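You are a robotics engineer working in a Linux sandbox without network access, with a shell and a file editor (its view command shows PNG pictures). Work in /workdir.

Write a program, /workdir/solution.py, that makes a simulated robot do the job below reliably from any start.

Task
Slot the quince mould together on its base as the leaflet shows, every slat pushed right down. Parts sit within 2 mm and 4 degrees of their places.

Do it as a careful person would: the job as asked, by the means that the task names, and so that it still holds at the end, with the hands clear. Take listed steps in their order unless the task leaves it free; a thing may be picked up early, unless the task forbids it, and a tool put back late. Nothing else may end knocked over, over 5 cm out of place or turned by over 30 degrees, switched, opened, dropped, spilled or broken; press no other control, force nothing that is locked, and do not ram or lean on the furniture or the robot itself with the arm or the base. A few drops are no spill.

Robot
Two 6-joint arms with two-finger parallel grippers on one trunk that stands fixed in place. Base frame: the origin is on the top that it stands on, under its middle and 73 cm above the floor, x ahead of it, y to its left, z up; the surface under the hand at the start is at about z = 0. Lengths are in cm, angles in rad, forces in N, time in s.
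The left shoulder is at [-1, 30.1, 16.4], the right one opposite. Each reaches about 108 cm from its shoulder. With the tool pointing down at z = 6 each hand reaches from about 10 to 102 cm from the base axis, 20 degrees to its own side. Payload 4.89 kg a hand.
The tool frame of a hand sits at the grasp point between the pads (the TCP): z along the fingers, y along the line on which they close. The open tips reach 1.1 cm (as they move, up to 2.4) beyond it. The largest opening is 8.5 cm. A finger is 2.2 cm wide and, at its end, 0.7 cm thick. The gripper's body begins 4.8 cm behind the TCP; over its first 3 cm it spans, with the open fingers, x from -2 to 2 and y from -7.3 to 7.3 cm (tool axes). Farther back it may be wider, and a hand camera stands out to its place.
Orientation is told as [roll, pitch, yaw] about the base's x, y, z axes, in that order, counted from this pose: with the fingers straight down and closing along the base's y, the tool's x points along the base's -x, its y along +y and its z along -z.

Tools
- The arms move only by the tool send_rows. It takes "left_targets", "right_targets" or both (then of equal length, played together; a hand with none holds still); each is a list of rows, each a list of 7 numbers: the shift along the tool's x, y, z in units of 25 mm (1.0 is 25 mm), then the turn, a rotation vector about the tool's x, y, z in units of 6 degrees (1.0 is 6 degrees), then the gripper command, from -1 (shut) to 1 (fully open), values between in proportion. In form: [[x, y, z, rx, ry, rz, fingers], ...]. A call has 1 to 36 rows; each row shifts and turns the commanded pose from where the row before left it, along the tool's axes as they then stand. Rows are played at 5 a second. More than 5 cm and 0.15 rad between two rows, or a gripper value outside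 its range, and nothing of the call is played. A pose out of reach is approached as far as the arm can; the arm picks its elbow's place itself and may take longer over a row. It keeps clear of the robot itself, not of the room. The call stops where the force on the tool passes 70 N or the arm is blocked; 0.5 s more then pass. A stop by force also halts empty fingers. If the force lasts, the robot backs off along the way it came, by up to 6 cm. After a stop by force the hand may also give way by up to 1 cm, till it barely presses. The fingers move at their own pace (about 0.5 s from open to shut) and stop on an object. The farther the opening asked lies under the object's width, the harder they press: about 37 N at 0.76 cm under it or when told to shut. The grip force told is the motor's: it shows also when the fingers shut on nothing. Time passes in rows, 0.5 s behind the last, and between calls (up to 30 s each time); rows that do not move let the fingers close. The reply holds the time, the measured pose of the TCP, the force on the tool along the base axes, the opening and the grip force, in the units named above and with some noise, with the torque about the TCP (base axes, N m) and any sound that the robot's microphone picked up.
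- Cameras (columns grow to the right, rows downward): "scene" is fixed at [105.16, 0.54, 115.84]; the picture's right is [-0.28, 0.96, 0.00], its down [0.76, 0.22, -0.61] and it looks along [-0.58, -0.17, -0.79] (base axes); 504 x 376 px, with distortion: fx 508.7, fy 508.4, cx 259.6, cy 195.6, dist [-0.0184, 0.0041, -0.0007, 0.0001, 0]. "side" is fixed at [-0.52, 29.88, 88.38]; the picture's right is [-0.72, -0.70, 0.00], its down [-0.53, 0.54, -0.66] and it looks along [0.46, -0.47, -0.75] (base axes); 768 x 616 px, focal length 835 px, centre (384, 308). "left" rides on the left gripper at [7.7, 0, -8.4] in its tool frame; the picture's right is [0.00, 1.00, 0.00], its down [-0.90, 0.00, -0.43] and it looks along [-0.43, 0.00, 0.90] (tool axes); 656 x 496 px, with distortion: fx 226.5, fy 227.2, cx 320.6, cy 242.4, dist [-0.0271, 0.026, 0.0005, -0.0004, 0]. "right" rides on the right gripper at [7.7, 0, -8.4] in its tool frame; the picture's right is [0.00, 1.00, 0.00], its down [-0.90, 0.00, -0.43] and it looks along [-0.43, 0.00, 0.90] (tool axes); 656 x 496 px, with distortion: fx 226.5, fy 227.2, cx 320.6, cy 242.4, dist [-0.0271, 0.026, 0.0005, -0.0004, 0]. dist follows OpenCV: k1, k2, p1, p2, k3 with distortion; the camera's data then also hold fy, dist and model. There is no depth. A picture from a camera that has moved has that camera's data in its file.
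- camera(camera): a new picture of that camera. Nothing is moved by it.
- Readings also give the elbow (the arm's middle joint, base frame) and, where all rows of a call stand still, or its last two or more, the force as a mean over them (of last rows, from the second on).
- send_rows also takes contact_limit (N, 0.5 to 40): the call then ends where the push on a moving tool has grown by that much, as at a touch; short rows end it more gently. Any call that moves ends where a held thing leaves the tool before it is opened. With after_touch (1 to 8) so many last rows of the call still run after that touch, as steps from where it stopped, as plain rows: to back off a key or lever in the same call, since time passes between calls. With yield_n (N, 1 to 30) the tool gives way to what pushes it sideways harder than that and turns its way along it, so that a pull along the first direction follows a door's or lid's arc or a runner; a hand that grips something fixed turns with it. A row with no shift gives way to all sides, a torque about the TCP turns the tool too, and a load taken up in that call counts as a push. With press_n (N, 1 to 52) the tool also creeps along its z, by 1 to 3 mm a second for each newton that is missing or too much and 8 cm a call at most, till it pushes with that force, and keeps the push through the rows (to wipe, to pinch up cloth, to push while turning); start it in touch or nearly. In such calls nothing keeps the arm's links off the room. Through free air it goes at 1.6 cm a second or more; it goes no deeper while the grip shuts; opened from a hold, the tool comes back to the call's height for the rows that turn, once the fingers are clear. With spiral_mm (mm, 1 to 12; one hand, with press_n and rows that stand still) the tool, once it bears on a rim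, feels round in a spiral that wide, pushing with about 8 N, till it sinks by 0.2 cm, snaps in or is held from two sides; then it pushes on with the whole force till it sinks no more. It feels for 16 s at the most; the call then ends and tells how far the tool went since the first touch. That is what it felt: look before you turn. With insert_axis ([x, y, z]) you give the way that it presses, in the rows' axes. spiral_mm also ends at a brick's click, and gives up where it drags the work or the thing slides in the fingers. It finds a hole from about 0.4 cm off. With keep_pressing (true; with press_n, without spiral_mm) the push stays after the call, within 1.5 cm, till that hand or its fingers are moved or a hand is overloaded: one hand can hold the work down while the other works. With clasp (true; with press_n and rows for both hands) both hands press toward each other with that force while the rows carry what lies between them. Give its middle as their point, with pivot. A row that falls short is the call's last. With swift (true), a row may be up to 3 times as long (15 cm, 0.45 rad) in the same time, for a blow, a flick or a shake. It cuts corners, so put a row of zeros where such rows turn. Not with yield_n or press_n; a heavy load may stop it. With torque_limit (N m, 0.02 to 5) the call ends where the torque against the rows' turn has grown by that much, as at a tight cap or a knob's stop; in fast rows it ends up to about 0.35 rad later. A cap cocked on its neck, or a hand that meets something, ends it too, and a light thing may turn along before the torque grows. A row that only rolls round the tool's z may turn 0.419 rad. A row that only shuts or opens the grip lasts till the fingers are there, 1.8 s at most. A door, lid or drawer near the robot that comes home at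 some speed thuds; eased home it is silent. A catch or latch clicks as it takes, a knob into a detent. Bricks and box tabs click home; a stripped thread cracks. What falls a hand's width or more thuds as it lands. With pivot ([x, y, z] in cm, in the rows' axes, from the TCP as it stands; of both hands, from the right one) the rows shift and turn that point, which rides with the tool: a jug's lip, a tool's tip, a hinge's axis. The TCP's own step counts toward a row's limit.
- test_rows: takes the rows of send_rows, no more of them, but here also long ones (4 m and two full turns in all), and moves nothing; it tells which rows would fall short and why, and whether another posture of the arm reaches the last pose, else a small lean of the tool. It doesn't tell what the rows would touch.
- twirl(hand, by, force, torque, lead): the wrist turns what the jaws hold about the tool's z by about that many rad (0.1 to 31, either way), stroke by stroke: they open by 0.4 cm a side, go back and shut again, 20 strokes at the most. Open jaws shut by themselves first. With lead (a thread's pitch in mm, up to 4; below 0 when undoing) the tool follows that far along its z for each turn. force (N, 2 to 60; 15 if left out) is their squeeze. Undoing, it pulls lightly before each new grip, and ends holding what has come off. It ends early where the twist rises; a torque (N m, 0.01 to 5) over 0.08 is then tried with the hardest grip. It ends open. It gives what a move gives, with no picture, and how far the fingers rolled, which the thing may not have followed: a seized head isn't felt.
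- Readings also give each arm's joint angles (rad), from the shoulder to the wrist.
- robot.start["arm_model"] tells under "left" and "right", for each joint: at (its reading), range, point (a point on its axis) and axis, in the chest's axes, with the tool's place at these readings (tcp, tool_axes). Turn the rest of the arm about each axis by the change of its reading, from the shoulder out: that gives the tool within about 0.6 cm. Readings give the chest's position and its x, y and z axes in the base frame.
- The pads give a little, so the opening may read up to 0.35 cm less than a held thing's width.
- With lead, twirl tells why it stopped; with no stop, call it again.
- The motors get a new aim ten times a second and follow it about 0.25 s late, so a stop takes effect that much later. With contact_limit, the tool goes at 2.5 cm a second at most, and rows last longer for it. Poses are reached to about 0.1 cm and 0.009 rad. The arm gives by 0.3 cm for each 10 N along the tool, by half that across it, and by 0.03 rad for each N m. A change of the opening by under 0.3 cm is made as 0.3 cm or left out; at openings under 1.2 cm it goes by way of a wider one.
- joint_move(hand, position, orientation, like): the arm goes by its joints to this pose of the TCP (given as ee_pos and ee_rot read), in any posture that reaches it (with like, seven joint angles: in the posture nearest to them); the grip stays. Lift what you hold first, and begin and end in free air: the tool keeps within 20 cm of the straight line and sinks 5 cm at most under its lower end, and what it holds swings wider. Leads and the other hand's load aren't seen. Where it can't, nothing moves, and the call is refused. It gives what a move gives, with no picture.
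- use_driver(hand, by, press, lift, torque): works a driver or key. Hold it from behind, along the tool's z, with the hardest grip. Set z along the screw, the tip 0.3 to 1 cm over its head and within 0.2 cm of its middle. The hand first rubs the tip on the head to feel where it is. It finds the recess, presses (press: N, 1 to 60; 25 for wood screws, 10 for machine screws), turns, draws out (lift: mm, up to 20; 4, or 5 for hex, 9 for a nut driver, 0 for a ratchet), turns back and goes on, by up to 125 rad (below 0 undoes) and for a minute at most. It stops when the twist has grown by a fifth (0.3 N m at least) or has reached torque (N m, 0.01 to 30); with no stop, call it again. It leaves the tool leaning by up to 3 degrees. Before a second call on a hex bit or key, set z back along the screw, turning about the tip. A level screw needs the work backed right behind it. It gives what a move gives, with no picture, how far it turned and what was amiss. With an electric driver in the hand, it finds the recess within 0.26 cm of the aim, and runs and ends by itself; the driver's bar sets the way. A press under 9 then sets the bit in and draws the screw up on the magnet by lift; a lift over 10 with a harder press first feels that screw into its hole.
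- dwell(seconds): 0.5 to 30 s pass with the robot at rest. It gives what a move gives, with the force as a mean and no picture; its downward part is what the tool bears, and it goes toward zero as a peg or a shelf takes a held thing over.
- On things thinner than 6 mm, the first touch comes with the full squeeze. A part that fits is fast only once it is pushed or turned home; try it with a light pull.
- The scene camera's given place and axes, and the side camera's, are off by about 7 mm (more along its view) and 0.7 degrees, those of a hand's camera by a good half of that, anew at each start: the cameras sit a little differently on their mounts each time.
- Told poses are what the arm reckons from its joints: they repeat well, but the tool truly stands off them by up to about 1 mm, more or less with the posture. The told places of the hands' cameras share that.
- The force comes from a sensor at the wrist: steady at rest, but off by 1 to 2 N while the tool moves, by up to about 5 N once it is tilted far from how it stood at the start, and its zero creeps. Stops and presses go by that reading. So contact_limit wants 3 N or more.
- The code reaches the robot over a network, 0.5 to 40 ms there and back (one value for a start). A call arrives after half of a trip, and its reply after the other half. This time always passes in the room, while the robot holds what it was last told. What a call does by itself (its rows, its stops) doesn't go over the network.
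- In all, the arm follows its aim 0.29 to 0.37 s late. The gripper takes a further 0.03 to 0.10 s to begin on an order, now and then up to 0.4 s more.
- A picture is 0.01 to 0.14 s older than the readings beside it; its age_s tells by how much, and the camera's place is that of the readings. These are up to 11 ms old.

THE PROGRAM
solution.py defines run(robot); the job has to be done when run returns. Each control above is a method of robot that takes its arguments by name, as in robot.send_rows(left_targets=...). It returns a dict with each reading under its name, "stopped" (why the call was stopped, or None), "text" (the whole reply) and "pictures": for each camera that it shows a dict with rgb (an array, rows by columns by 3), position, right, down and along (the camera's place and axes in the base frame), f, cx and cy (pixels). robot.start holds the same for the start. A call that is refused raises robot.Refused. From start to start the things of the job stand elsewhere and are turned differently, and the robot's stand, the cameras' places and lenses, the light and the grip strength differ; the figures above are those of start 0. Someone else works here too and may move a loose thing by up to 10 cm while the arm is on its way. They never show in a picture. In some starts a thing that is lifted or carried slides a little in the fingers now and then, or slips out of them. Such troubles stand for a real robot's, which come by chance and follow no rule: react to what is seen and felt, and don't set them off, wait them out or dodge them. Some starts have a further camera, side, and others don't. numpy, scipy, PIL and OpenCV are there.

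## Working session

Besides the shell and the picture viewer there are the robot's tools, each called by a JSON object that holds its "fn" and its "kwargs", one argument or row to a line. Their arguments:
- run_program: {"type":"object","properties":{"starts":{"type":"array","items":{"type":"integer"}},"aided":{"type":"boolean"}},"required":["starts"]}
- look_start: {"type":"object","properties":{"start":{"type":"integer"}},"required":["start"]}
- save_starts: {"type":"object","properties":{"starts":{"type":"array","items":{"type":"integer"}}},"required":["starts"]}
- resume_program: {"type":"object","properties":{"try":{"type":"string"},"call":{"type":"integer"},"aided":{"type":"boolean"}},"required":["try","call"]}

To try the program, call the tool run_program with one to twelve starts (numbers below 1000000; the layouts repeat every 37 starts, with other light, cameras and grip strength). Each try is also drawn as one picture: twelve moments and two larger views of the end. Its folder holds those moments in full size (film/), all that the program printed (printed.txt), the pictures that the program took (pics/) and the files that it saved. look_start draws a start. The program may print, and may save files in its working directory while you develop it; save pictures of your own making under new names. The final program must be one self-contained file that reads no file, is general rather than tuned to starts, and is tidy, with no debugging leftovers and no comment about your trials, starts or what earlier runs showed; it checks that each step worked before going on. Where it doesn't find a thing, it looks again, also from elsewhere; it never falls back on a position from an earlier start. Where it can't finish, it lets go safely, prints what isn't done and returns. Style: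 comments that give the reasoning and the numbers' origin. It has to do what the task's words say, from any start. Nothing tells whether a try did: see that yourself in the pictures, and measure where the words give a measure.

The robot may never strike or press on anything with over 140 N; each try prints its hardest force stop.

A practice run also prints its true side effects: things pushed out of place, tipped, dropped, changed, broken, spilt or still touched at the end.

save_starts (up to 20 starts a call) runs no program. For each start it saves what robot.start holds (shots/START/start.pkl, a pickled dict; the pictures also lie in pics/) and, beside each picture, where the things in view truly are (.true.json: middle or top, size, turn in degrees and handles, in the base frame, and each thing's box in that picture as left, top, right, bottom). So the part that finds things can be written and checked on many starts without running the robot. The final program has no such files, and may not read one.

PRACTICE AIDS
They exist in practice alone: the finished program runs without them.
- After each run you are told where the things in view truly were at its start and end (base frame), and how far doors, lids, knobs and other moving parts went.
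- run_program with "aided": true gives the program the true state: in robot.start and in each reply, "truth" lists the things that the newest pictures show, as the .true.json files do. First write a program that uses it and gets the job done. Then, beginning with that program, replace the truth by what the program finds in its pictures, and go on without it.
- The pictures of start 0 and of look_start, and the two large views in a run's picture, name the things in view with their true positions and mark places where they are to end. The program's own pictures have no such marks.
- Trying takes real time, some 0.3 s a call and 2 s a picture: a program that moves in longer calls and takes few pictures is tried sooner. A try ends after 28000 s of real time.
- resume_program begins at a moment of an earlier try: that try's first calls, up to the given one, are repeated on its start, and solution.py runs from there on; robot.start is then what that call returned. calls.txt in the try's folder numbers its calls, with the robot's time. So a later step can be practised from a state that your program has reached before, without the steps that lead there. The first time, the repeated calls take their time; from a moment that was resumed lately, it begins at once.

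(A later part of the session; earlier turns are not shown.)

```bash
cd /workdir; sed -n 720,1065p solution.py
```

```text
class InHand:
    """A held part in a picture of that hand's camera, which looks along its top and between the fingers."""

    def __init__(self, view, part):
        self.view, self.part = view, part
        end, side = part.length / 2, part.thickness / 2
        self.beyond = np.vstack([edge((s * (end + 0.2), y, 0), (s * (end + 1.2), y, 0), (0, y / side, 0), ANY)
                                 for s in (-1, 1) for y in (-side, side)])

    def in_sight(self, T, edges):
        """The edges that are not between the pads or behind the gripper's body, whose rim is at x = -2, z = 5.3."""
        points, to_hand = apply(T, edges[:, :3]), inv(self.view.hand)
        (x, _, z), eye = apply(to_hand, points).T, apply(to_hand, self.view.eye)
        clear = (z - eye[2]) * (-2 - eye[0]) < (x - eye[0]) * (5.3 - eye[2])
        return edges[self.view.frames(points) & clear & (np.abs(x) > 1.5)]

    def model(self, view, T):
        return self.in_sight(T, self.part.top_edges(apply(inv(T), view.eye)))

    def score(self, T, blur):
        """How well the picture bears the pose out, 0 to 1: half by the long edges, half by those across them.

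        An end that is out of sight counts as plain wood. At a true end, unlike at a shadow, the long edges stop.
        """
        edges = self.model(self.view, T)
        across = np.abs(edges[:, 4]) > 0.5
        found = self.view.support(moved(edges, T), blur) - PLAIN
        nearness = norm(apply(T, edges[:, :3]) - self.view.eye, axis=1) ** -2
        long = np.average(found[~across], weights=nearness[~across])
        both_ends = 2 * self.part.thickness // 0.12  # so many points of top_edges
        cross = found[across].sum() / max(across.sum(), both_ends)
        going_on = self.view.support(moved(self.in_sight(T, self.beyond), T), blur) - PLAIN
        return PLAIN + (long + cross - going_on.clip(0).sum() / len(self.beyond)) / 2

    def near(self, T):
        """The score and the grasp of the best fit within about 1 mm of T."""
        T = fit([self.view], self.model, T, (0.1, 0.05, 0.05, 0, 0.005, 0.005), (3, 1.5, 1.5)).pose
        return self.score(T, SHARP), inv(self.view.hand) @ T

    def along(self, T):
        """The same for a part whose place along its length may be up to 3 cm off T. A step is about a pixel."""
        shifts = np.arange(-3, 3, 0.03)
        rough = np.array([self.score(T @ at(x), WIDE) for x in shifts])
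        found = []
        for _ in range(4):
            x = shifts[rough.argmax()]
            rough[np.abs(shifts - x) < 0.15] = 0
            found.append(self.near(T @ at(x)))
        return max(found, key=lambda option: option[0])


# ------------------------------------------------------------------ finding a part that has fallen
class Search:
    """Finds a part in any pose, from several views.

    Straight edges that the known things don't explain are placed in space from pairs of views. The part
    is laid along each such line, rolled round it and slid along it, and the best poses are refined.
    """

    def __init__(self, scene, views, part):
        self.views, self.part, self.boards = views, part, scene.boards
        self.boxes = scene.boxes(without=part)
        self.edges, self.normals = part.outline()
        self.worth = [self.weigh(view, scene.edges(view, without=part)) for view in views]
        self.depth = [self.sight(view) for view in views]

    @staticmethod
    def weigh(view, known_edges):
        """What an edge of the part is worth at each pixel, for two blurs and 8 directions.

        That is 0.7 on a sharp edge, -0.3 on smooth wood, -1 away from wood and 0 on a known thing's edge.
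        """
        k, pixel, _ = view.cells(known_edges[:, :3], known_edges[:, 3:6])
        known = np.zeros((8, *view.rgb.shape[:2]), np.uint8)
        for dk in (-1, 0, 1):
            known[(k + dk) % 8, pixel[:, 1], pixel[:, 0]] = 1
        new = np.array([cv2.dilate(m, np.ones((3, 3))) == 0 for m in known])
        wood = cv2.dilate(view.redness(), np.ones((7, 7))) > WOOD
        return {blur: np.where(wood, new * (view.edge_maps(blur) - PLAIN), -1) for blur in (SHARP, WIDE)}

    def sight(self, view):
        """How far each pixel sees before it meets the hand or a known thing. Every second pixel will do."""
        v, u = np.indices(view.rgb.shape[:2])
        pixels = np.stack([u, v], -1)[::2, ::2]
        rays = view.rays(pixels.reshape(-1, 2) + 0.5)
        depth = np.minimum(free_path(view.eye, rays, self.boxes, 0), free_path(view.eye, rays, view.boxes, 0.3))
        return depth.reshape(pixels.shape[:2])[v // 2, u // 2] + 0.4

    def evidence(self, points, along, blur):
        """The worth of edges at these points in each view. One seen end on, or hidden, tells nothing."""
        found = []
        for view, worth, depth in zip(self.views, self.worth, self.depth):
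            k, pixel, inside = view.cells(points, along)
            u, v = pixel[..., 0], pixel[..., 1]
            distance = norm(points - view.eye, axis=-1)
            broadside = 1 - (np.sum((points - view.eye) * along, -1) / distance) ** 2
            found.append(worth[blur][k, v, u] * broadside * (inside & (distance < depth[v, u])))
        return np.array(found)

    @staticmethod
    def segments(view, worth):
        """The rays to both ends of each new straight edge of 2 cm (18 px) or more in a view."""
        grey = (70 * np.log1p(view.rgb[..., 1] / 8)).astype(np.uint8)  # so that edges in the shade count too
        ends = cv2.createLineSegmentDetector(cv2.LSD_REFINE_STD, 0.8, 0.6, 1.0).detect(grey)[0].reshape(-1, 2, 2)
        ends = np.clip(ends, 0, np.array(grey.shape[::-1]) - 1)
        d = ends[:, 1] - ends[:, 0]
        u, v = np.linspace(ends[:, 0], ends[:, 1], 12).round().astype(int).transpose(2, 0, 1)
        ends = ends[(norm(d, axis=1) > 18) & (worth[SHARP][direction(d), v, u].mean(0) > 0)]
        return view.rays(ends.reshape(-1, 2)).reshape(-1, 2, 3)

    def lines(self, count):
        """The end points of the likeliest new straight edges in space, from the table up to 13 cm above it."""
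        rays = [self.segments(view, worth) for view, worth in zip(self.views, self.worth)]
        lines = []
        for (a, own), (b, others) in permutations(zip(self.views, rays), 2):
            planes = np.cross(others[:, 0], others[:, 1])
            depth = (planes @ (b.eye - a.eye))[:, None, None] / (np.einsum("mk,nek->mne", planes, own) + 1e-9)
            ends = (a.eye + depth[..., None] * own).reshape(-1, 2, 3)
            length = norm(ends[:, 1] - ends[:, 0], axis=1)
            low = ((ends[..., 2] > -0.2) & (ends[..., 2] < 12.8)).all(1)
            lines.append(ends[low & (length > 2.5) & (length < self.part.length + 1)])
        lines = np.vstack(lines)
        span = lines[:, 1] - lines[:, 0]
        length = norm(span, axis=1)
        score = self.evidence(np.linspace(lines[:, 0], lines[:, 1], 12), span / length[:, None], SHARP).mean((0, 1))
        score *= np.sqrt(length)
        best = []
        while len(best) < count and score.max(initial=0) > 0:
            k = score.argmax()
            best.append(lines[k])
            same = norm(np.cross(lines - lines[k, 0], span[k] / length[k]), axis=2) < 0.25
            score[same.all(1)] = 0
        return best

    def scores(self, poses, blur, chosen=slice(None)):
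        """The mean evidence for the part's edges. Those across it count double, since grain runs lengthwise."""
        edges, normals = self.edges[chosen], self.normals[chosen]
        points = apply_all(poses, edges[:, :3])
        found = self.evidence(points, apply_all(poses, edges[:, 3:6], False), blur)
        for view, seen in zip(self.views, found):
            eyes = apply_all(inv(poses), view.eye[None])[:, 0]
            seen *= (np.einsum("nk,msk->nms", eyes, normals) > np.einsum("mk,msk->ms", edges[:, :3], normals)).any(2)
        weight = np.where(np.abs(edges[:, 3]) > 0.5, 1, 2)
        # No part lies below the table's or a board's top, but for an upright one in a slot that is 1.0 deep.
        over = [(np.abs(apply(inv(b.pose), points)[..., :2]) < np.subtract(b.half, 0.3)).all(2) for b in self.boards]
        ground = np.max([board.top * inside for board, inside in zip(self.boards, over)], 0)
        sunk = (ground - points[..., 2]).max(1) - np.where(np.abs(poses[:, 2, 2]) > 0.9, 1.2, 0.4)
        return found.mean(0) @ weight / weight.sum() - 0.1 * np.maximum(sunk, 0)

    def on_line(self, line):
        """Likely poses in which an outer edge of the part lies on the line. Steps are about 3 px."""
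        part, length, x = self.part, norm(line[1] - line[0]), self.edges[:, 0]
        frame = pose(line.mean(0), Rotation.align_vectors([line[1] - line[0]], [(1, 0, 0)])[0].as_rotvec())
        rolls = frame @ np.array([rolled(a) for a in np.arange(0, 2 * np.pi, 0.07)])
        faces = [at(y=s * part.thickness / 2) for s in (-1, 1)]

        def lay(corners, nearby, shifts, count):
            # The roll is judged by the edges near the line, the shifts by all.
            poses = np.vstack([rolls @ corner @ face for corner in corners for face in faces])
            rough = self.scores(poses, SHARP, np.flatnonzero(nearby)[::3 if length > 8 else 1])
            for _ in range(count):
                k = rough.argmax()
                rough[max(k - 1, 0):k + 2] = -np.inf
                shifted = poses[k] @ np.array(shifts)
                yield shifted[self.scores(shifted, WIDE, slice(0, None, 3)).argmax()]

        room = (part.length - length + 3) / 2
        yield from lay([at(), at(z=part.height)], (np.abs(self.edges[:, 3]) > 0.5) & (np.abs(x) < length / 2),
                       [at(s) for s in np.arange(-room, room, 0.3)], round(2 * length))
        if -1.5 < length - part.height < 0.5:  # It may be an end. So short a line can point 0.08 rad off.
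            end = at(part.length / 2, 0, part.height / 2)
            swings = product((-0.3, 0, 0.3), np.linspace(-0.08, 0.08, 7), np.linspace(-0.05, 0.05, 5))
            yield from lay([pitched(s * np.pi / 2) @ end for s in (-1, 1)], x < 4 - part.length / 2,
                           [inv(end) @ pose((0, 0, z), (0, a, b)) @ end for z, a, b in swings], 3)

    def model(self, view, T):
        eye = apply(inv(T), view.eye)
        edges = self.edges[(np.einsum("mk,msk->ms", eye - self.edges[:, :3], self.normals) > 0).any(1)]
        return edges[view.sees(apply(T, edges[:, :3]), self.boxes, margin=0)]

    def best(self, guesses):
        """The part's likeliest pose and its score. The guesses and the 20 best unlike poses are refined."""
        poses = np.array([*guesses, *(T for line in self.lines(100) for T in self.on_line(line))])
        rough = self.scores(poses, WIDE)
        marks = apply_all(poses, np.array([(0, 0, 0), (0, 0, -self.part.height)]))
        starts = list(guesses)
        for _ in range(20):
            k = rough.argmax()
            starts.append(poses[k])
            rough[(norm(marks - marks[k], axis=2) < 0.3).all(1)] = -np.inf
        spread = [0.5, 0.5, 0.5, 0.2, 0.1, 0.1]
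        poses = np.array([fit(self.views, self.model, T, spread, (4, 2.5, 1.5)).pose for T in starts])
        scores = self.scores(poses, SHARP)
        T, corners = poses[scores.argmax()], self.part.corners
        # A part that lies flat may seem up to 4 mm off its ground, as its edges blur into those of its shadow.
        for flat in [self.part.flat(T, ground) for ground in (0, HOLDER_TOP, BASE_TOP)]:
            if np.abs(apply(flat, corners) - apply(T, corners)).max() < 0.45:
                return flat, scores.max()
        return T, scores.max()


# ------------------------------------------------------------------ ways to take up a loose part
# A grasp is the part's pose in the hand's frame. Roll counts quarter turns round the part, from its top edge.
# Ready means that the part can be set in from that grasp.
Hold = namedtuple("Hold", "grasp width roll ready cost")


def holds(part):
    """All grasps to choose from: by the faces from either long edge, and by the long edges from either face.

    The pads sit between the notches. The cost grows for a shallow or slanting grip, and by about
    1 for each time that the part must change hands before it can be set in.
    """
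    usual = -part.hold[0, 3]
    places = (0, -6.2, 6.2, -7.3, 7.3) if part.is_rail else (usual, -usual, 3.6, -3.6)
    found = []
    for x, roll, pitch in product(places, (0, 1, -1, 2), (0, 0.3, -0.3, 0.7, -0.7)):
        if roll % 2:  # The tips' lowest corners go past the part, or stop just short of what it lies on.
            width, across = part.height, part.thickness
            depths = across + np.array([1.3, 0.6, 0.1, -0.05, -0.2]) - FINGER * abs(np.sin(pitch))
        else:
            width, across = part.thickness, part.height
            depths = part.hold[2, 3] + TIP - np.array([0, 0.7, 1.4])
        # From any other place on the part, the camera could not tell well where it ends.
        ready, cost = roll == 0 and x == usual and abs(pitch) < 0.5, 0
        if x * pitch < 0 and abs(pitch) > 0.5:
            continue  # Leaning that far over the part, it would leave no room for the other hand.
        if not ready:
            cost = 1 if roll % 2 and x != 0 else 2.5
            cost += 0.4 * (not part.is_rail and x > 0) + 0.03 * abs(x) + (x * pitch < 0) * 3 / max(abs(x), 1)
        for depth in depths:
            hand = at(x, 0, -part.height / 2) @ rolled(roll * np.pi / 2) @ at(z=across / 2 - depth)
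            hand = hand @ pitched(pitch) @ at(z=tip_reach(width))
            found.append(Hold(inv(hand), width, roll, ready, cost + 1.5 * abs(pitch) + 0.4 * (depths[0] - depth)))
    return found


def free_holds(part, T, obstacles):
    """The grasps of the part at T that come from within 50 degrees of above and touch nothing else.

    Each comes with the part's pose as it counts it (its two ends are alike) and the opening to come in with:
    0.9 to spare on each side if there is room for that, else 0.35, which is still more than the aim's error.
    """
    found = []
    for Q, roll in product((T, T @ at(yaw=np.pi)), (0, 1, -1, 2)):
        options = [hold for hold in holds(part) if hold.roll == roll and (Q @ inv(hold.grasp))[2, 2] > 0.64]
        if not options:
            continue
        hands, width = np.array([Q @ inv(hold.grasp) for hold in options]), options[0].width
        free = clearance(hands, whole_hand(width), obstacles) > 0
        for margin in (0.9, 0.35):
            opening = width + 2 * margin
            gaps = [clearance(hands @ at(z=back), whole_hand(opening), obstacles + [part.box(T)]) for back in (0, 4)]
            fits = free & (np.min(gaps, 0) > 0)
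            found += [(hold._replace(cost=hold.cost + 3 * (1 - hand[2, 2]) + cramped(hand) - margin), Q, opening)
                      for hold, hand, ok in zip(options, hands, fits) if ok]
            free &= ~fits
    return found


# The shut fingertips slide a part from behind it or, where there is no room for that, by pressing on it.
Slide = namedtuple("Slide", "cost hand on_top shift")
RUN_UP = 0.7  # how far behind the part they begin


def slide_starts(body, heading, obstacles):
    """Where the shut hand may begin to slide the box body along heading.

    Behind it, the tips stay 0.2 over the table or a board, which leaves 0.4 of the thinnest part to bear on.
    They push best in the middle. On top of it they hold with only half their push. That does for a part on
    the cloth, but one on a board is likely to take the board along.
    """
    middle, half = body
    up = np.argmax(np.abs(middle[2, :3]))
    top = middle[:3, 3] + middle[:3, up] * half[up] * np.sign(middle[2, up])
    on_board = middle[2, 3] - np.abs(middle[2, :3]) @ half > 1
    backs = at(*middle[:2, 3], 0.2, heading) @ np.array([at(x) for x in np.arange(-16, 0, 0.1)])
    found = []
    for yaw in wrap(heading + np.array([0, np.pi / 2]), np.pi):
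        found.append(Slide(2.5 + 6 * on_board + 0.2 * abs(yaw), at(*top, yaw) @ at(z=0.3 + TIP), True, None))
        for ground, side, lean in product((0, HOLDER_TOP, BASE_TOP), (0, 0.8, -0.8, 1.6, -1.6), (0, 0.3)):
            tips = backs @ at(0, side, ground + FINGER * np.sin(lean), -heading)
            hands = tips @ pitched(lean) @ at(0, 0, TIP, yaw)
            meets = clearance(at(z=0.2) @ hands, gripper(0)[:4], [body]) < 0
            hand = hands[meets.argmax() - round(RUN_UP / 0.1)]
            if meets.any() and clearance(hand[None], whole_hand(0), obstacles + [body])[0] > 0.1:
                cost = 0.1 * ground + 0.4 * abs(side) + 0.2 * abs(yaw) + 2 * lean + cramped(hand)
                found.append(Slide(cost, hand, False, None))
    return found


def slides(part, T, obstacles, shunned):
    """All ways to slide the part at T into the open, lengthwise or sideways. None ends against a shunned thing."""
    body, flat = part.box(T), part.flat(T)
    found = []
    for heading in yaw_of(T) + np.arange(4) * np.pi / 2:
        ahead, starts = at(yaw=heading)[:3, 0], slide_starts(body, heading, obstacles)
        for distance in (0.8, 3, 5.5, 8, 11, 14):
            way = np.array([pose(s * ahead) for s in np.linspace(0, distance + RUN_UP, 12)])
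            shift = pose(distance * ahead)
            if clearance(shift[None], [body], shunned)[0] < 0:
                continue
            starts = [start for start in starts if clearance(way @ start.hand, whole_hand(0), obstacles).min() > 0]
            # The part touches things already, so what counts is that it goes no deeper into any of them.
            gaps = [np.minimum(clearance(way, [body], [thing]), 0) for thing in obstacles]
            if not starts or any(gap.min() < gap[0] - 0.5 for gap in gaps):
                if distance == 3:  # As a last resort, a nudge may unhook a notch that has caught on a corner.
                    found += [start._replace(cost=start.cost + 11, shift=distance * ahead) for start in starts]
                continue
            # A part that leans on something lies flat once it is past that.
            past = clearance(shift[None], [part.box(flat)], obstacles)[0] > -0.05
            after = free_holds(part, shift @ (flat if past else T), obstacles)
            # Where no grasp is free even then, a long slide at least changes most.
            cost = min(hold.cost for hold, _, _ in after) + 0.15 * distance if after else 7 + 3 / distance
            cost += 0.3 * cramped(shift @ levelled(T, 0))
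            found += [Slide(own + cost, hand, on_top, (distance + RUN_UP * (not on_top)) * ahead)
                      for own, hand, on_top, _ in starts]
    return found


def meetings(part, giver_sign):
    """Ways to pass the held part on: cost, its pose, and the taker's hold with the part's pose as that counts it.

    The hands meet in a V, each leaning to its own arm's side, one on the part's faces and one on its edges.
    """
    found = []
    for hold, ends, swing in product(holds(part), (np.eye(4), at(yaw=np.pi)), (0, 0.3, -0.3)):
        giver, taker = inv(part.grasp), ends @ inv(hold.grasp)
        if hold.width == part.width or abs(taker[0, 2]) > 0.5:
            continue
        up, left = giver[:3, 2] + taker[:3, 2], giver_sign * (giver[:3, 2] - taker[:3, 2])
        T = np.eye(4)
        T[:3, :3] = [axis / norm(axis) for axis in (np.cross(left, up), left, up)]
        T = at(*MEETING, swing) @ T @ at(z=part.height / 2)
        turned = sum(abs(yaw_of(T @ hand)) for hand in (giver, taker))
        found.append((hold.cost + 0.2 * turned, T, hold, T @ ends))
    # The taker comes in opened by 3 and the giver leaves opened by 2.
    hand = carried(inv(part.grasp), whole_hand(part.width + 2))
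    takers = np.array([inv(T) @ Q @ inv(hold.grasp) for _, T, hold, Q in found])
    free = clearance(takers, whole_hand(found[0][2].width + 3), hand) > 0.5
    return [way for way, ok in zip(found, free) if ok]


# ------------------------------------------------------------------ the arms
class Arm:
```

```bash
cd /workdir; md5sum solution.py tmp/final_v8.py; cat tmp/meas.py
```

```text
bded17e44b3c9257f04f71b999b7008a  solution.py
bded17e44b3c9257f04f71b999b7008a  tmp/final_v8.py
# end poses as told after a run: base x y yaw, then x y yaw of three rails and four slats
import sys,numpy as np
worst=[]
for l in sys.stdin:
    if not l.strip(): continue
    n,*v=l.split(); v=np.array(v,float).reshape(8,3); b,P=v[0],v[1:]
    yaw=np.radians(b[2]); best=None
    for d in np.radians(np.linspace(-.5,.5,21)):  # the told yaw is rounded to a degree
        c,s=np.cos(yaw+d),np.sin(yaw+d); q=(P[:,:2]-b[:2])@np.array([[c,-s],[s,c]])
        want=np.array([(0,min((-5.6,0,5.6),key=lambda y:abs(y-p[1]))) for p in q[:3]]+[(min((-9.3,-3.1,3.1,9.3),key=lambda x:abs(x-p[0])),0) for p in q[3:]])
        e=np.linalg.norm(q-want,axis=1)
        if best is None or (e**2).sum()<(best**2).sum(): best=e; distinct=len(set(map(tuple,want)))
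    ang=np.abs((P[:,2]-b[2]-np.array([0]*3+[90]*4)+90)%180-90)
    print(n,'places',distinct,'off mm',(best*10).round(1),'max deg',ang.max()); worst.append(best.max())
print('worst mm',round(max(worst)*10,1))
```

{"fn": "run_program", "kwargs": {
  "starts": [109,110,111,112,113,114,115,116,117,118,119,121]
}}

```text
start 109: the program ran to its end; ended at 470 s after 305 calls; force stops 0; side effects: none; picture: runs/053_start109/film.png
truly, at the start (base frame, cm): mould base middle [29.5, -11.4, 1.3], turned -85.0 degrees; side rail middle [26.1, 20.3, 3.4], turned 6.0 degrees; middle rail middle [26.6, 15.6, 3.4], turned 6.0 degrees; side rail middle [27.2, 10.8, 3.4], turned 6.0 degrees; end slat middle [29.0, -29.8, 3.1], turned 0.0 degrees; thin slat middle [29.0, -34.6, 3.1], turned 0.0 degrees; thin slat middle [29.0, -39.4, 3.1], turned 0.0 degrees; end slat middle [29.0, -44.2, 3.1], turned 0.0 degrees; mould leaflet middle [50.5, -10.0, 13.3], turned -90.0 degrees; slat holder middle [29.0, -37.0, 0.9], turned -90.0 degrees
truly, at the end (base frame, cm): mould base middle [29.5, -11.4, 1.3], turned -85.0 degrees; side rail middle [35.1, -10.9, 4.5], turned -85.0 degrees; middle rail middle [29.5, -11.3, 4.5], turned -85.0 degrees; side rail middle [23.9, -11.8, 4.5], turned -85.0 degrees; end slat middle [28.7, -2.1, 4.9], turned 4.0 degrees; thin slat middle [29.2, -8.3, 4.9], turned 5.0 degrees; thin slat middle [29.8, -14.4, 4.9], turned 4.0 degrees; end slat middle [30.3, -20.6, 4.9], turned 5.0 degrees; mould leaflet middle [50.5, -10.0, 13.3], turned -90.0 degrees; slat holder middle [29.0, -37.1, 0.9], turned -90.0 degrees

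start 110: the program ran to its end; ended at 312 s after 216 calls; force stops 0; side effects: none; picture: runs/053_start110/film.png
truly, at the start (base frame, cm): mould base middle [26.6, -11.7, 1.3], turned -154.0 degrees; side rail middle [32.0, 21.1, 3.4], turned 0.0 degrees; middle rail middle [32.0, 16.3, 3.4], turned 0.0 degrees; side rail middle [32.1, 11.5, 3.4], turned 0.0 degrees; end slat middle [34.0, -29.8, 3.1], turned 0.0 degrees; thin slat middle [34.0, -34.6, 3.1], turned 0.0 degrees; thin slat middle [34.0, -39.4, 3.1], turned 0.0 degrees; end slat middle [34.0, -44.2, 3.1], turned 0.0 degrees; mould leaflet middle [55.5, -10.0, 13.3], turned -90.0 degrees; slat holder middle [34.0, -37.0, 0.9], turned -90.0 degrees; rail holder middle [32.0, 16.3, 0.9], turned -90.0 degrees
truly, at the end (base frame, cm): mould base middle [26.6, -11.7, 1.3], turned -154.0 degrees; side rail middle [24.1, -6.7, 4.5], turned 26.0 degrees; middle rail middle [26.5, -11.7, 4.5], turned 26.0 degrees; side rail middle [29.0, -16.7, 4.5], turned 26.0 degrees; end slat middle [18.2, -15.8, 4.9], turned -64.0 degrees; thin slat middle [23.8, -13.1, 4.9], turned -64.0 degrees; thin slat middle [29.3, -10.3, 4.9], turned -64.0 degrees; end slat middle [34.9, -7.6, 4.9], turned -64.0 degrees; mould leaflet middle [55.5, -10.0, 13.3], turned -90.0 degrees; slat holder middle [34.0, -37.0, 0.9], turned -90.0 degrees

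start 111: the program ran to its end; ended at 424 s after 270 calls; force stops 0; side effects: none; picture: runs/053_start111/film.png
truly, at the start (base frame, cm): mould base middle [35.1, -8.9, 1.3], turned -87.0 degrees; side rail middle [32.6, 21.2, 3.4], turned 0.0 degrees; middle rail middle [32.6, 16.4, 3.4], turned 0.0 degrees; side rail middle [32.6, 11.6, 3.4], turned 0.0 degrees; end slat middle [34.3, -29.6, 3.1], turned 0.0 degrees; thin slat middle [34.4, -34.4, 3.1], turned 0.0 degrees; thin slat middle [34.4, -39.2, 3.1], turned 0.0 degrees; end slat middle [34.4, -44.0, 3.1], turned 0.0 degrees; mould leaflet middle [55.5, -10.0, 13.3], turned -90.0 degrees; rail holder middle [32.6, 16.4, 0.9], turned -90.0 degrees; slat holder middle [34.4, -36.8, 0.9], turned -90.0 degrees
truly, at the end (base frame, cm): mould base middle [35.1, -8.9, 1.3], turned -87.0 degrees; side rail middle [40.7, -8.6, 4.5], turned -87.0 degrees; middle rail middle [35.1, -8.8, 4.5], turned -87.0 degrees; side rail middle [29.5, -9.1, 4.5], turned -87.0 degrees; end slat middle [34.7, 0.4, 4.9], turned 3.0 degrees; thin slat middle [34.9, -5.8, 4.9], turned 3.0 degrees; thin slat middle [35.2, -12.0, 4.9], turned 3.0 degrees; end slat middle [35.6, -18.1, 4.9], turned 3.0 degrees; mould leaflet middle [55.5, -10.0, 13.3], turned -90.0 degrees; slat holder middle [34.4, -36.9, 0.9], turned -90.0 degrees

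start 112: the program ran to its end; ended at 339 s after 226 calls; force stops 0; side effects: none; picture: runs/053_start112/film.png
truly, at the start (base frame, cm): mould base middle [34.0, -6.6, 1.3], turned -82.0 degrees; side rail middle [32.6, 21.2, 3.4], turned 0.0 degrees; middle rail middle [32.6, 16.4, 3.4], turned 0.0 degrees; side rail middle [32.6, 11.6, 3.4], turned 0.0 degrees; end slat middle [32.4, -28.1, 3.1], turned 11.0 degrees; thin slat middle [33.3, -32.8, 3.1], turned 11.0 degrees; thin slat middle [34.2, -37.5, 3.1], turned 11.0 degrees; end slat middle [35.1, -42.3, 3.1], turned 11.0 degrees; mould leaflet middle [56.2, -12.1, 13.3], turned -91.0 degrees; slat holder middle [33.8, -35.2, 0.9], turned -79.0 degrees; rail holder middle [32.6, 16.4, 0.9], turned -90.0 degrees
truly, at the end (base frame, cm): mould base middle [34.0, -6.5, 1.3], turned -82.0 degrees; side rail middle [39.5, -5.7, 4.5], turned -82.0 degrees; middle rail middle [34.0, -6.5, 4.5], turned -82.0 degrees; side rail middle [28.4, -7.2, 4.5], turned -82.0 degrees; end slat middle [32.7, 2.8, 4.9], turned 8.0 degrees; thin slat middle [33.5, -3.4, 4.9], turned 8.0 degrees; thin slat middle [34.3, -9.5, 4.9], turned 8.0 degrees; end slat middle [35.1, -15.6, 4.9], turned 8.0 degrees; mould leaflet middle [56.2, -12.1, 13.3], turned -91.0 degrees; slat holder middle [33.8, -35.2, 0.9], turned -79.0 degrees

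start 113: the program ran to its end; ended at 360 s after 258 calls; force stops 0; side effects: none; picture: runs/053_start113/film.png
truly, at the start (base frame, cm): mould base middle [34.3, -6.3, 1.3], turned -89.0 degrees; side rail middle [32.6, 21.2, 3.4], turned 0.0 degrees; middle rail middle [32.6, 16.4, 3.4], turned 0.0 degrees; side rail middle [32.6, 11.6, 3.4], turned 0.0 degrees; end slat middle [33.4, -27.7, 3.1], turned -10.0 degrees; thin slat middle [32.6, -32.4, 3.1], turned -10.0 degrees; thin slat middle [31.8, -37.2, 3.1], turned -10.0 degrees; end slat middle [31.0, -41.9, 3.1], turned -10.0 degrees; mould leaflet middle [55.7, -9.3, 13.3], turned -90.0 degrees; slat holder middle [32.2, -34.8, 0.9], turned -100.0 degrees; rail holder middle [32.6, 16.4, 0.9], turned -90.0 degrees
truly, at the end (base frame, cm): mould base middle [34.3, -6.2, 1.3], turned -89.0 degrees; side rail middle [39.9, -6.1, 4.5], turned -89.0 degrees; middle rail middle [34.3, -6.1, 4.5], turned -89.0 degrees; side rail middle [28.7, -6.2, 4.5], turned -89.0 degrees; end slat middle [34.2, 3.2, 4.9], turned 1.0 degrees; thin slat middle [34.3, -3.1, 4.9], turned 1.0 degrees; thin slat middle [34.3, -9.3, 4.9], turned 1.0 degrees; end slat middle [34.4, -15.5, 4.9], turned 1.0 degrees; mould leaflet middle [55.7, -9.3, 13.3], turned -90.0 degrees; slat holder middle [32.2, -34.8, 0.9], turned -100.0 degrees

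start 114: the program ran to its end; ended at 355 s after 236 calls; force stops 0; side effects: none; picture: runs/053_start114/film.png
truly, at the start (base frame, cm): mould base middle [33.7, -8.5, 1.3], turned 69.0 degrees; side rail middle [37.1, 21.4, 3.4], turned 1.0 degrees; middle rail middle [37.2, 16.6, 3.4], turned 1.0 degrees; side rail middle [37.4, 11.8, 3.4], turned 1.0 degrees; end slat middle [37.1, -28.6, 3.1], turned 3.0 degrees; thin slat middle [37.4, -33.4, 3.1], turned 3.0 degrees; thin slat middle [37.6, -38.1, 3.1], turned 3.0 degrees; end slat middle [37.9, -42.9, 3.1], turned 3.0 degrees; mould leaflet middle [61.3, -8.5, 13.3], turned -89.0 degrees; slat holder middle [37.5, -35.7, 0.9], turned -87.0 degrees; rail holder middle [37.2, 16.6, 0.9], turned -89.0 degrees
truly, at the end (base frame, cm): mould base middle [33.7, -8.6, 1.3], turned 69.0 degrees; side rail middle [28.4, -6.6, 4.5], turned 69.0 degrees; middle rail middle [33.6, -8.6, 4.5], turned 69.0 degrees; side rail middle [38.9, -10.6, 4.5], turned 69.0 degrees; end slat middle [30.3, -17.2, 4.9], turned -21.0 degrees; thin slat middle [32.5, -11.4, 4.9], turned -21.0 degrees; thin slat middle [34.7, -5.7, 4.9], turned -21.0 degrees; end slat middle [37.0, 0.1, 4.9], turned -21.0 degrees; slat holder middle [37.5, -35.7, 0.9], turned -87.0 degrees; mould leaflet middle [61.3, -8.5, 13.3], turned -89.0 degrees; rail holder middle [37.2, 16.6, 0.9], turned -89.0 degrees

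start 115: the program ran to its end; ended at 338 s after 228 calls; force stops 0; side effects: none; picture: runs/053_start115/film.png
truly, at the start (base frame, cm): mould base middle [28.5, -5.3, 1.3], turned -17.0 degrees; side rail middle [32.6, 21.2, 3.4], turned 0.0 degrees; middle rail middle [32.6, 16.4, 3.4], turned 0.0 degrees; side rail middle [32.6, 11.6, 3.4], turned 0.0 degrees; end slat middle [34.7, -29.0, 3.1], turned 3.0 degrees; thin slat middle [35.0, -33.8, 3.1], turned 3.0 degrees; thin slat middle [35.2, -38.6, 3.1], turned 3.0 degrees; end slat middle [35.5, -43.4, 3.1], turned 3.0 degrees; mould leaflet middle [55.9, -12.0, 13.3], turned -89.0 degrees; slat holder middle [35.1, -36.2, 0.9], turned -87.0 degrees; rail holder middle [32.6, 16.4, 0.9], turned -90.0 degrees; spinner lid middle [105.0, 3.2, 15.7], turned to -0.0 degrees (shut 0.0, open 100.0); spinner basket middle [105.0, 3.0, 8.2], turned to 0.0 degrees (shut 0.0, open 360.0); salad spinner middle [105.0, 2.3, 9.5], turned -180.0 degrees
truly, at the end (base frame, cm): mould base middle [28.4, -5.3, 1.3], turned -17.0 degrees; side rail middle [30.0, 0.1, 4.5], turned -17.0 degrees; middle rail middle [28.4, -5.3, 4.5], turned -17.0 degrees; side rail middle [26.8, -10.6, 4.5], turned -17.0 degrees; end slat middle [19.6, -2.5, 4.9], turned 73.0 degrees; thin slat middle [25.5, -4.4, 4.9], turned 73.0 degrees; thin slat middle [31.4, -6.2, 4.9], turned 73.0 degrees; end slat middle [37.3, -8.0, 4.9], turned 73.0 degrees; mould leaflet middle [55.9, -12.0, 13.3], turned -89.0 degrees; slat holder middle [35.1, -36.2, 0.9], turned -87.0 degrees
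truly, parts that move: spinner lid turns from 0 (shut) to 100 (open) degrees: -0 at the start, -0 to -0 on the way, -0 at the end; spinner basket turns from 0 (shut) to 360 (open) degrees: 0 at the start, 0 to 0 on the way, 0 at the end

start 116: the program ran to its end; ended at 566 s after 346 calls; force stops 0; side effects: none; picture: runs/053_start116/film.png
truly, at the start (base frame, cm): mould base middle [34.2, -10.3, 1.3], turned -104.0 degrees; side rail middle [37.6, 21.2, 3.4], turned 0.0 degrees; middle rail middle [37.6, 16.4, 3.4], turned 0.0 degrees; side rail middle [37.6, 11.6, 3.4], turned 0.0 degrees; end slat middle [38.7, -30.2, 3.1], turned -2.0 degrees; thin slat middle [38.5, -35.0, 3.1], turned -2.0 degrees; thin slat middle [38.3, -39.8, 3.1], turned -2.0 degrees; end slat middle [38.1, -44.6, 3.1], turned -2.0 degrees; mould leaflet middle [60.5, -10.0, 13.3], turned -90.0 degrees; slat holder middle [38.4, -37.4, 0.9], turned -92.0 degrees; rail holder middle [37.6, 16.4, 0.9], turned -90.0 degrees
truly, at the end (base frame, cm): mould base middle [34.2, -10.3, 1.3], turned -104.0 degrees; side rail middle [28.7, -9.0, 4.5], turned 76.0 degrees; middle rail middle [34.1, -10.4, 4.5], turned 76.0 degrees; side rail middle [39.6, -11.8, 4.5], turned 76.0 degrees; end slat middle [31.8, -19.4, 4.9], turned -14.0 degrees; thin slat middle [33.3, -13.4, 4.9], turned -14.0 degrees; thin slat middle [34.9, -7.4, 4.9], turned -14.0 degrees; end slat middle [36.4, -1.3, 4.9], turned -15.0 degrees; mould leaflet middle [60.5, -10.0, 13.3], turned -90.0 degrees; slat holder middle [38.4, -37.4, 0.9], turned -92.0 degrees; rail holder middle [37.6, 16.4, 0.9], turned -90.0 degrees

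start 117: the program ran to its end; ended at 326 s after 219 calls; force stops 0; side effects: none; picture: runs/053_start117/film.png
truly, at the start (base frame, cm): mould base middle [27.8, -9.1, 1.3], turned -124.0 degrees; side rail middle [32.6, 21.2, 3.4], turned 0.0 degrees; middle rail middle [32.6, 16.4, 3.4], turned 0.0 degrees; side rail middle [32.6, 11.6, 3.4], turned 0.0 degrees; end slat middle [32.7, -29.1, 3.1], turned -1.0 degrees; thin slat middle [32.6, -33.9, 3.1], turned -1.0 degrees; thin slat middle [32.5, -38.7, 3.1], turned -1.0 degrees; end slat middle [32.4, -43.5, 3.1], turned -1.0 degrees; mould leaflet middle [55.5, -20.7, 13.3], turned -89.0 degrees; slat holder middle [32.6, -36.3, 0.9], turned -91.0 degrees; rail holder middle [32.6, 16.4, 0.9], turned -90.0 degrees
truly, at the end (base frame, cm): mould base middle [27.8, -9.1, 1.3], turned -124.0 degrees; side rail middle [23.2, -6.0, 4.5], turned 56.0 degrees; middle rail middle [27.8, -9.2, 4.5], turned 56.0 degrees; side rail middle [32.4, -12.3, 4.5], turned 56.0 degrees; end slat middle [22.5, -16.9, 4.9], turned -34.0 degrees; thin slat middle [26.1, -11.7, 4.9], turned -34.0 degrees; thin slat middle [29.6, -6.6, 4.9], turned -34.0 degrees; end slat middle [33.1, -1.5, 4.9], turned -34.0 degrees; mould leaflet middle [55.5, -20.7, 13.3], turned -89.0 degrees; slat holder middle [32.6, -36.3, 0.9], turned -91.0 degrees

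start 118: the program ran to its end; ended at 334 s after 227 calls; force stops 0; side effects: none; picture: runs/053_start118/film.png
truly, at the start (base frame, cm): mould base middle [33.4, -7.2, 1.3], turned -98.0 degrees; side rail middle [32.6, 21.2, 3.4], turned 0.0 degrees; middle rail middle [32.6, 16.4, 3.4], turned 0.0 degrees; side rail middle [32.6, 11.6, 3.4], turned 0.0 degrees; end slat middle [34.5, -29.5, 3.1], turned 4.0 degrees; thin slat middle [34.8, -34.3, 3.1], turned 4.0 degrees; thin slat middle [35.2, -39.1, 3.1], turned 4.0 degrees; end slat middle [35.5, -43.8, 3.1], turned 4.0 degrees; mould leaflet middle [56.3, -8.7, 13.3], turned -91.0 degrees; rail holder middle [32.6, 16.4, 0.9], turned -90.0 degrees; slat holder middle [35.0, -36.7, 0.9], turned -86.0 degrees
truly, at the end (base frame, cm): mould base middle [33.4, -7.3, 1.3], turned -98.0 degrees; side rail middle [27.9, -6.6, 4.5], turned 83.0 degrees; middle rail middle [33.4, -7.3, 4.5], turned 82.0 degrees; side rail middle [39.0, -8.1, 4.5], turned 83.0 degrees; end slat middle [32.2, -16.6, 4.9], turned -8.0 degrees; thin slat middle [33.0, -10.5, 4.9], turned -8.0 degrees; thin slat middle [33.8, -4.3, 4.9], turned -7.0 degrees; end slat middle [34.6, 1.9, 4.9], turned -8.0 degrees; mould leaflet middle [56.3, -8.7, 13.3], turned -91.0 degrees; slat holder middle [35.0, -36.6, 0.9], turned -86.0 degrees

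start 119: the program ran to its end; ended at 424 s after 259 calls; force stops 0; side effects: none; picture: runs/053_start119/film.png
truly, at the start (base frame, cm): mould base middle [24.2, -9.1, 1.3], turned -127.0 degrees; side rail middle [27.3, 21.1, 3.4], turned 1.0 degrees; middle rail middle [27.3, 16.3, 3.4], turned 1.0 degrees; side rail middle [27.4, 11.5, 3.4], turned 1.0 degrees; end slat middle [27.6, -29.1, 3.1], turned -2.0 degrees; thin slat middle [27.5, -33.9, 3.1], turned -2.0 degrees; thin slat middle [27.3, -38.7, 3.1], turned -2.0 degrees; end slat middle [27.2, -43.5, 3.1], turned -2.0 degrees; mould leaflet middle [51.4, -9.9, 13.3], turned -91.0 degrees; rail holder middle [27.3, 16.3, 0.9], turned -89.0 degrees
truly, at the end (base frame, cm): mould base middle [24.2, -9.1, 1.3], turned -127.0 degrees; side rail middle [19.7, -5.8, 4.5], turned 53.0 degrees; middle rail middle [24.2, -9.2, 4.5], turned 53.0 degrees; side rail middle [28.6, -12.6, 4.5], turned 52.0 degrees; end slat middle [18.4, -16.6, 4.9], turned -37.0 degrees; thin slat middle [22.2, -11.7, 4.9], turned -38.0 degrees; thin slat middle [26.0, -6.7, 4.9], turned -37.0 degrees; end slat middle [29.8, -1.8, 4.9], turned -37.0 degrees; mould leaflet middle [51.4, -9.9, 13.3], turned -91.0 degrees; slat holder middle [27.4, -36.2, 0.9], turned -92.0 degrees

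start 121: the program ran to its end; ended at 328 s after 219 calls; force stops 0; side effects: none; picture: runs/053_start121/film.png
truly, at the start (base frame, cm): mould base middle [22.9, -11.6, 1.3], turned -91.0 degrees; side rail middle [22.6, 21.2, 3.4], turned 0.0 degrees; middle rail middle [22.6, 16.4, 3.4], turned 0.0 degrees; side rail middle [22.6, 11.6, 3.4], turned 0.0 degrees; end slat middle [24.0, -29.8, 3.1], turned 0.0 degrees; thin slat middle [24.0, -34.6, 3.1], turned 0.0 degrees; thin slat middle [24.0, -39.4, 3.1], turned 0.0 degrees; end slat middle [24.0, -44.2, 3.1], turned 0.0 degrees; mould leaflet middle [46.1, -13.7, 13.3], turned -91.0 degrees; spinner lid middle [95.0, 3.2, 15.7], turned to -0.0 degrees (shut 0.0, open 100.0)
truly, at the end (base frame, cm): mould base middle [22.9, -11.6, 1.3], turned -91.0 degrees; side rail middle [28.4, -11.8, 4.5], turned 89.0 degrees; middle rail middle [22.9, -11.7, 4.5], turned 89.0 degrees; side rail middle [17.2, -11.6, 4.5], turned 89.0 degrees; end slat middle [23.0, -2.3, 4.9], turned -1.0 degrees; thin slat middle [22.9, -8.6, 4.9], turned -1.0 degrees; thin slat middle [22.8, -14.8, 4.9], turned -1.0 degrees; end slat middle [22.7, -21.0, 4.9], turned -1.0 degrees; mould leaflet middle [46.1, -13.7, 13.3], turned -91.0 degrees
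truly, parts that move: spinner lid turns from 0 (shut) to 100 (open) degrees: -0 at the start, -0 to -0 on the way, -0 at the end
```

```bash
cd /workdir; python3 tmp/meas.py <<'E'
109 29.5 -11.4 -85 35.1 -10.9 -85 29.5 -11.3 -85 23.9 -11.8 -85 28.7 -2.1 4 29.2 -8.3 5 29.8 -14.4 4 30.3 -20.6 5
110 26.6 -11.7 -154 24.1 -6.7 26 26.5 -11.7 26 29.0 -16.7 26 18.2 -15.8 -64 23.8 -13.1 -64 29.3 -10.3 -64 34.9 -7.6 -64
111 35.1 -8.9 -87 40.7 -8.6 -87 35.1 -8.8 -87 29.5 -9.1 -87 34.7 0.4 3 34.9 -5.8 3 35.2 -12.0 3 35.6 -18.1 3
112 34.0 -6.5 -82 39.5 -5.7 -82 34.0 -6.5 -82 28.4 -7.2 -82 32.7 2.8 8 33.5 -3.4 8 34.3 -9.5 8 35.1 -15.6 8
113 34.3 -6.2 -89 39.9 -6.1 -89 34.3 -6.1 -89 28.7 -6.2 -89 34.2 3.2 1 34.3 -3.1 1 34.3 -9.3 1 34.4 -15.5 1
114 33.7 -8.6 69 28.4 -6.6 69 33.6 -8.6 69 38.9 -10.6 69 30.3 -17.2 -21 32.5 -11.4 -21 34.7 -5.7 -21 37.0 0.1 -21
115 28.4 -5.3 -17 30.0 0.1 -17 28.4 -5.3 -17 26.8 -10.6 -17 19.6 -2.5 73 25.5 -4.4 73 31.4 -6.2 73 37.3 -8.0 73
116 34.2 -10.3 -104 28.7 -9.0 76 34.1 -10.4 76 39.6 -11.8 76 31.8 -19.4 -14 33.3 -13.4 -14 34.9 -7.4 -14 36.4 -1.3 -15
117 27.8 -9.1 -124 23.2 -6.0 56 27.8 -9.2 56 32.4 -12.3 56 22.5 -16.9 -34 26.1 -11.7 -34 29.6 -6.6 -34 33.1 -1.5 -34
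118 33.4 -7.3 -98 27.9 -6.6 83 33.4 -7.3 82 39.0 -8.1 83 32.2 -16.6 -8 33.0 -10.5 -8 33.8 -4.3 -7 34.6 1.9 -8
119 24.2 -9.1 -127 19.7 -5.8 53 24.2 -9.2 53 28.6 -12.6 52 18.4 -16.6 -37 22.2 -11.7 -38 26.0 -6.7 -37 29.8 -1.8 -37
121 22.9 -11.6 -91 28.4 -11.8 89 22.9 -11.7 89 17.2 -11.6 89 23.0 -2.3 -1 22.9 -8.6 -1 22.8 -14.8 -1 22.7 -21.0 -1
E
for d in runs/053_*; do echo "$d: $(cat $d/printed.txt | head -3)"; done; cat tmp/seq.py; python3 tmp/seq.py 053; ls runs/053_start116; head -5 runs/053_start116/calls.txt
```

```text
109 places 7 off mm [0.3 1.  0.8 0.3 0.4 1.  0.7] max deg 1.0
110 places 7 off mm [0.4 1.  0.8 0.6 0.4 0.9 0.4] max deg 0.0
111 places 7 off mm [0.3 1.  0.7 0.5 0.5 0.5 1. ] max deg 0.0
112 places 7 off mm [0.9 0.  0.6 1.2 1.  1.3 1.7] max deg 0.0
113 places 7 off mm [0.5 1.  0.5 1.  0.3 0.3 0.1] max deg 0.0
114 places 7 off mm [0.8 1.  0.3 0.9 1.2 1.2 0.5] max deg 0.0
115 places 7 off mm [0.7 0.  0.7 1.1 0.6 0.4 0.4] max deg 0.0
116 places 7 off mm [1.2 1.4 1.1 1.3 1.6 1.2 1.1] max deg 1.0
117 places 7 off mm [0.7 1.  0.3 1.4 0.7 0.7 0.7] max deg 0.0
118 places 7 off mm [0.6 0.  0.8 0.8 1.3 0.7 0.2] max deg 1.0
119 places 7 off mm [1.2 1.  1.  1.8 1.8 1.1 1. ] max deg 1.0
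121 places 7 off mm [1.5 1.  1.4 0.5 1.1 1.1 1.1] max deg 0.0
worst mm 1.8
runs/053_start109: 
runs/053_start110: 
runs/053_start111: 
runs/053_start112: 
runs/053_start113: 
runs/053_start114: 
runs/053_start115: 
runs/053_start116: 
runs/053_start117: 
runs/053_start118: 
runs/053_start119: 
runs/053_start121: 
# compress calls.txt: t=test_rows, s=send_rows, c=camera; list the rounds of search views
import sys,re
for run in sys.argv[1:]:
    L=[l.split() for l in open(f'/workdir/runs/{run}/calls.txt')]
    s=''.join(l[3][0] for l in L)
    print(run,'tests',s.count('t'),'rounds at',[(int(L[m.start()][0]),float(L[m.start()][1])) for m in re.finditer(r'(t+s+c){4,}',s)])
calls.txt
film
film.png
pics
printed.txt
solution.py
1 3.9 s send_rows
2 6.4 s send_rows
3 6.4 s test_rows
4 10.2 s send_rows
5 10.3 s camera
Traceback (most recent call last):
  File "/workdir/tmp/seq.py", line 4, in <module>
    L=[l.split() for l in open(f'/workdir/runs/{run}/calls.txt')]
                          ~~~~^^^^^^^^^^^^^^^^^^^^^^^^^^^^^^^^^^
FileNotFoundError: [Errno 2] No such file or directory: '/workdir/runs/053/calls.txt'
```

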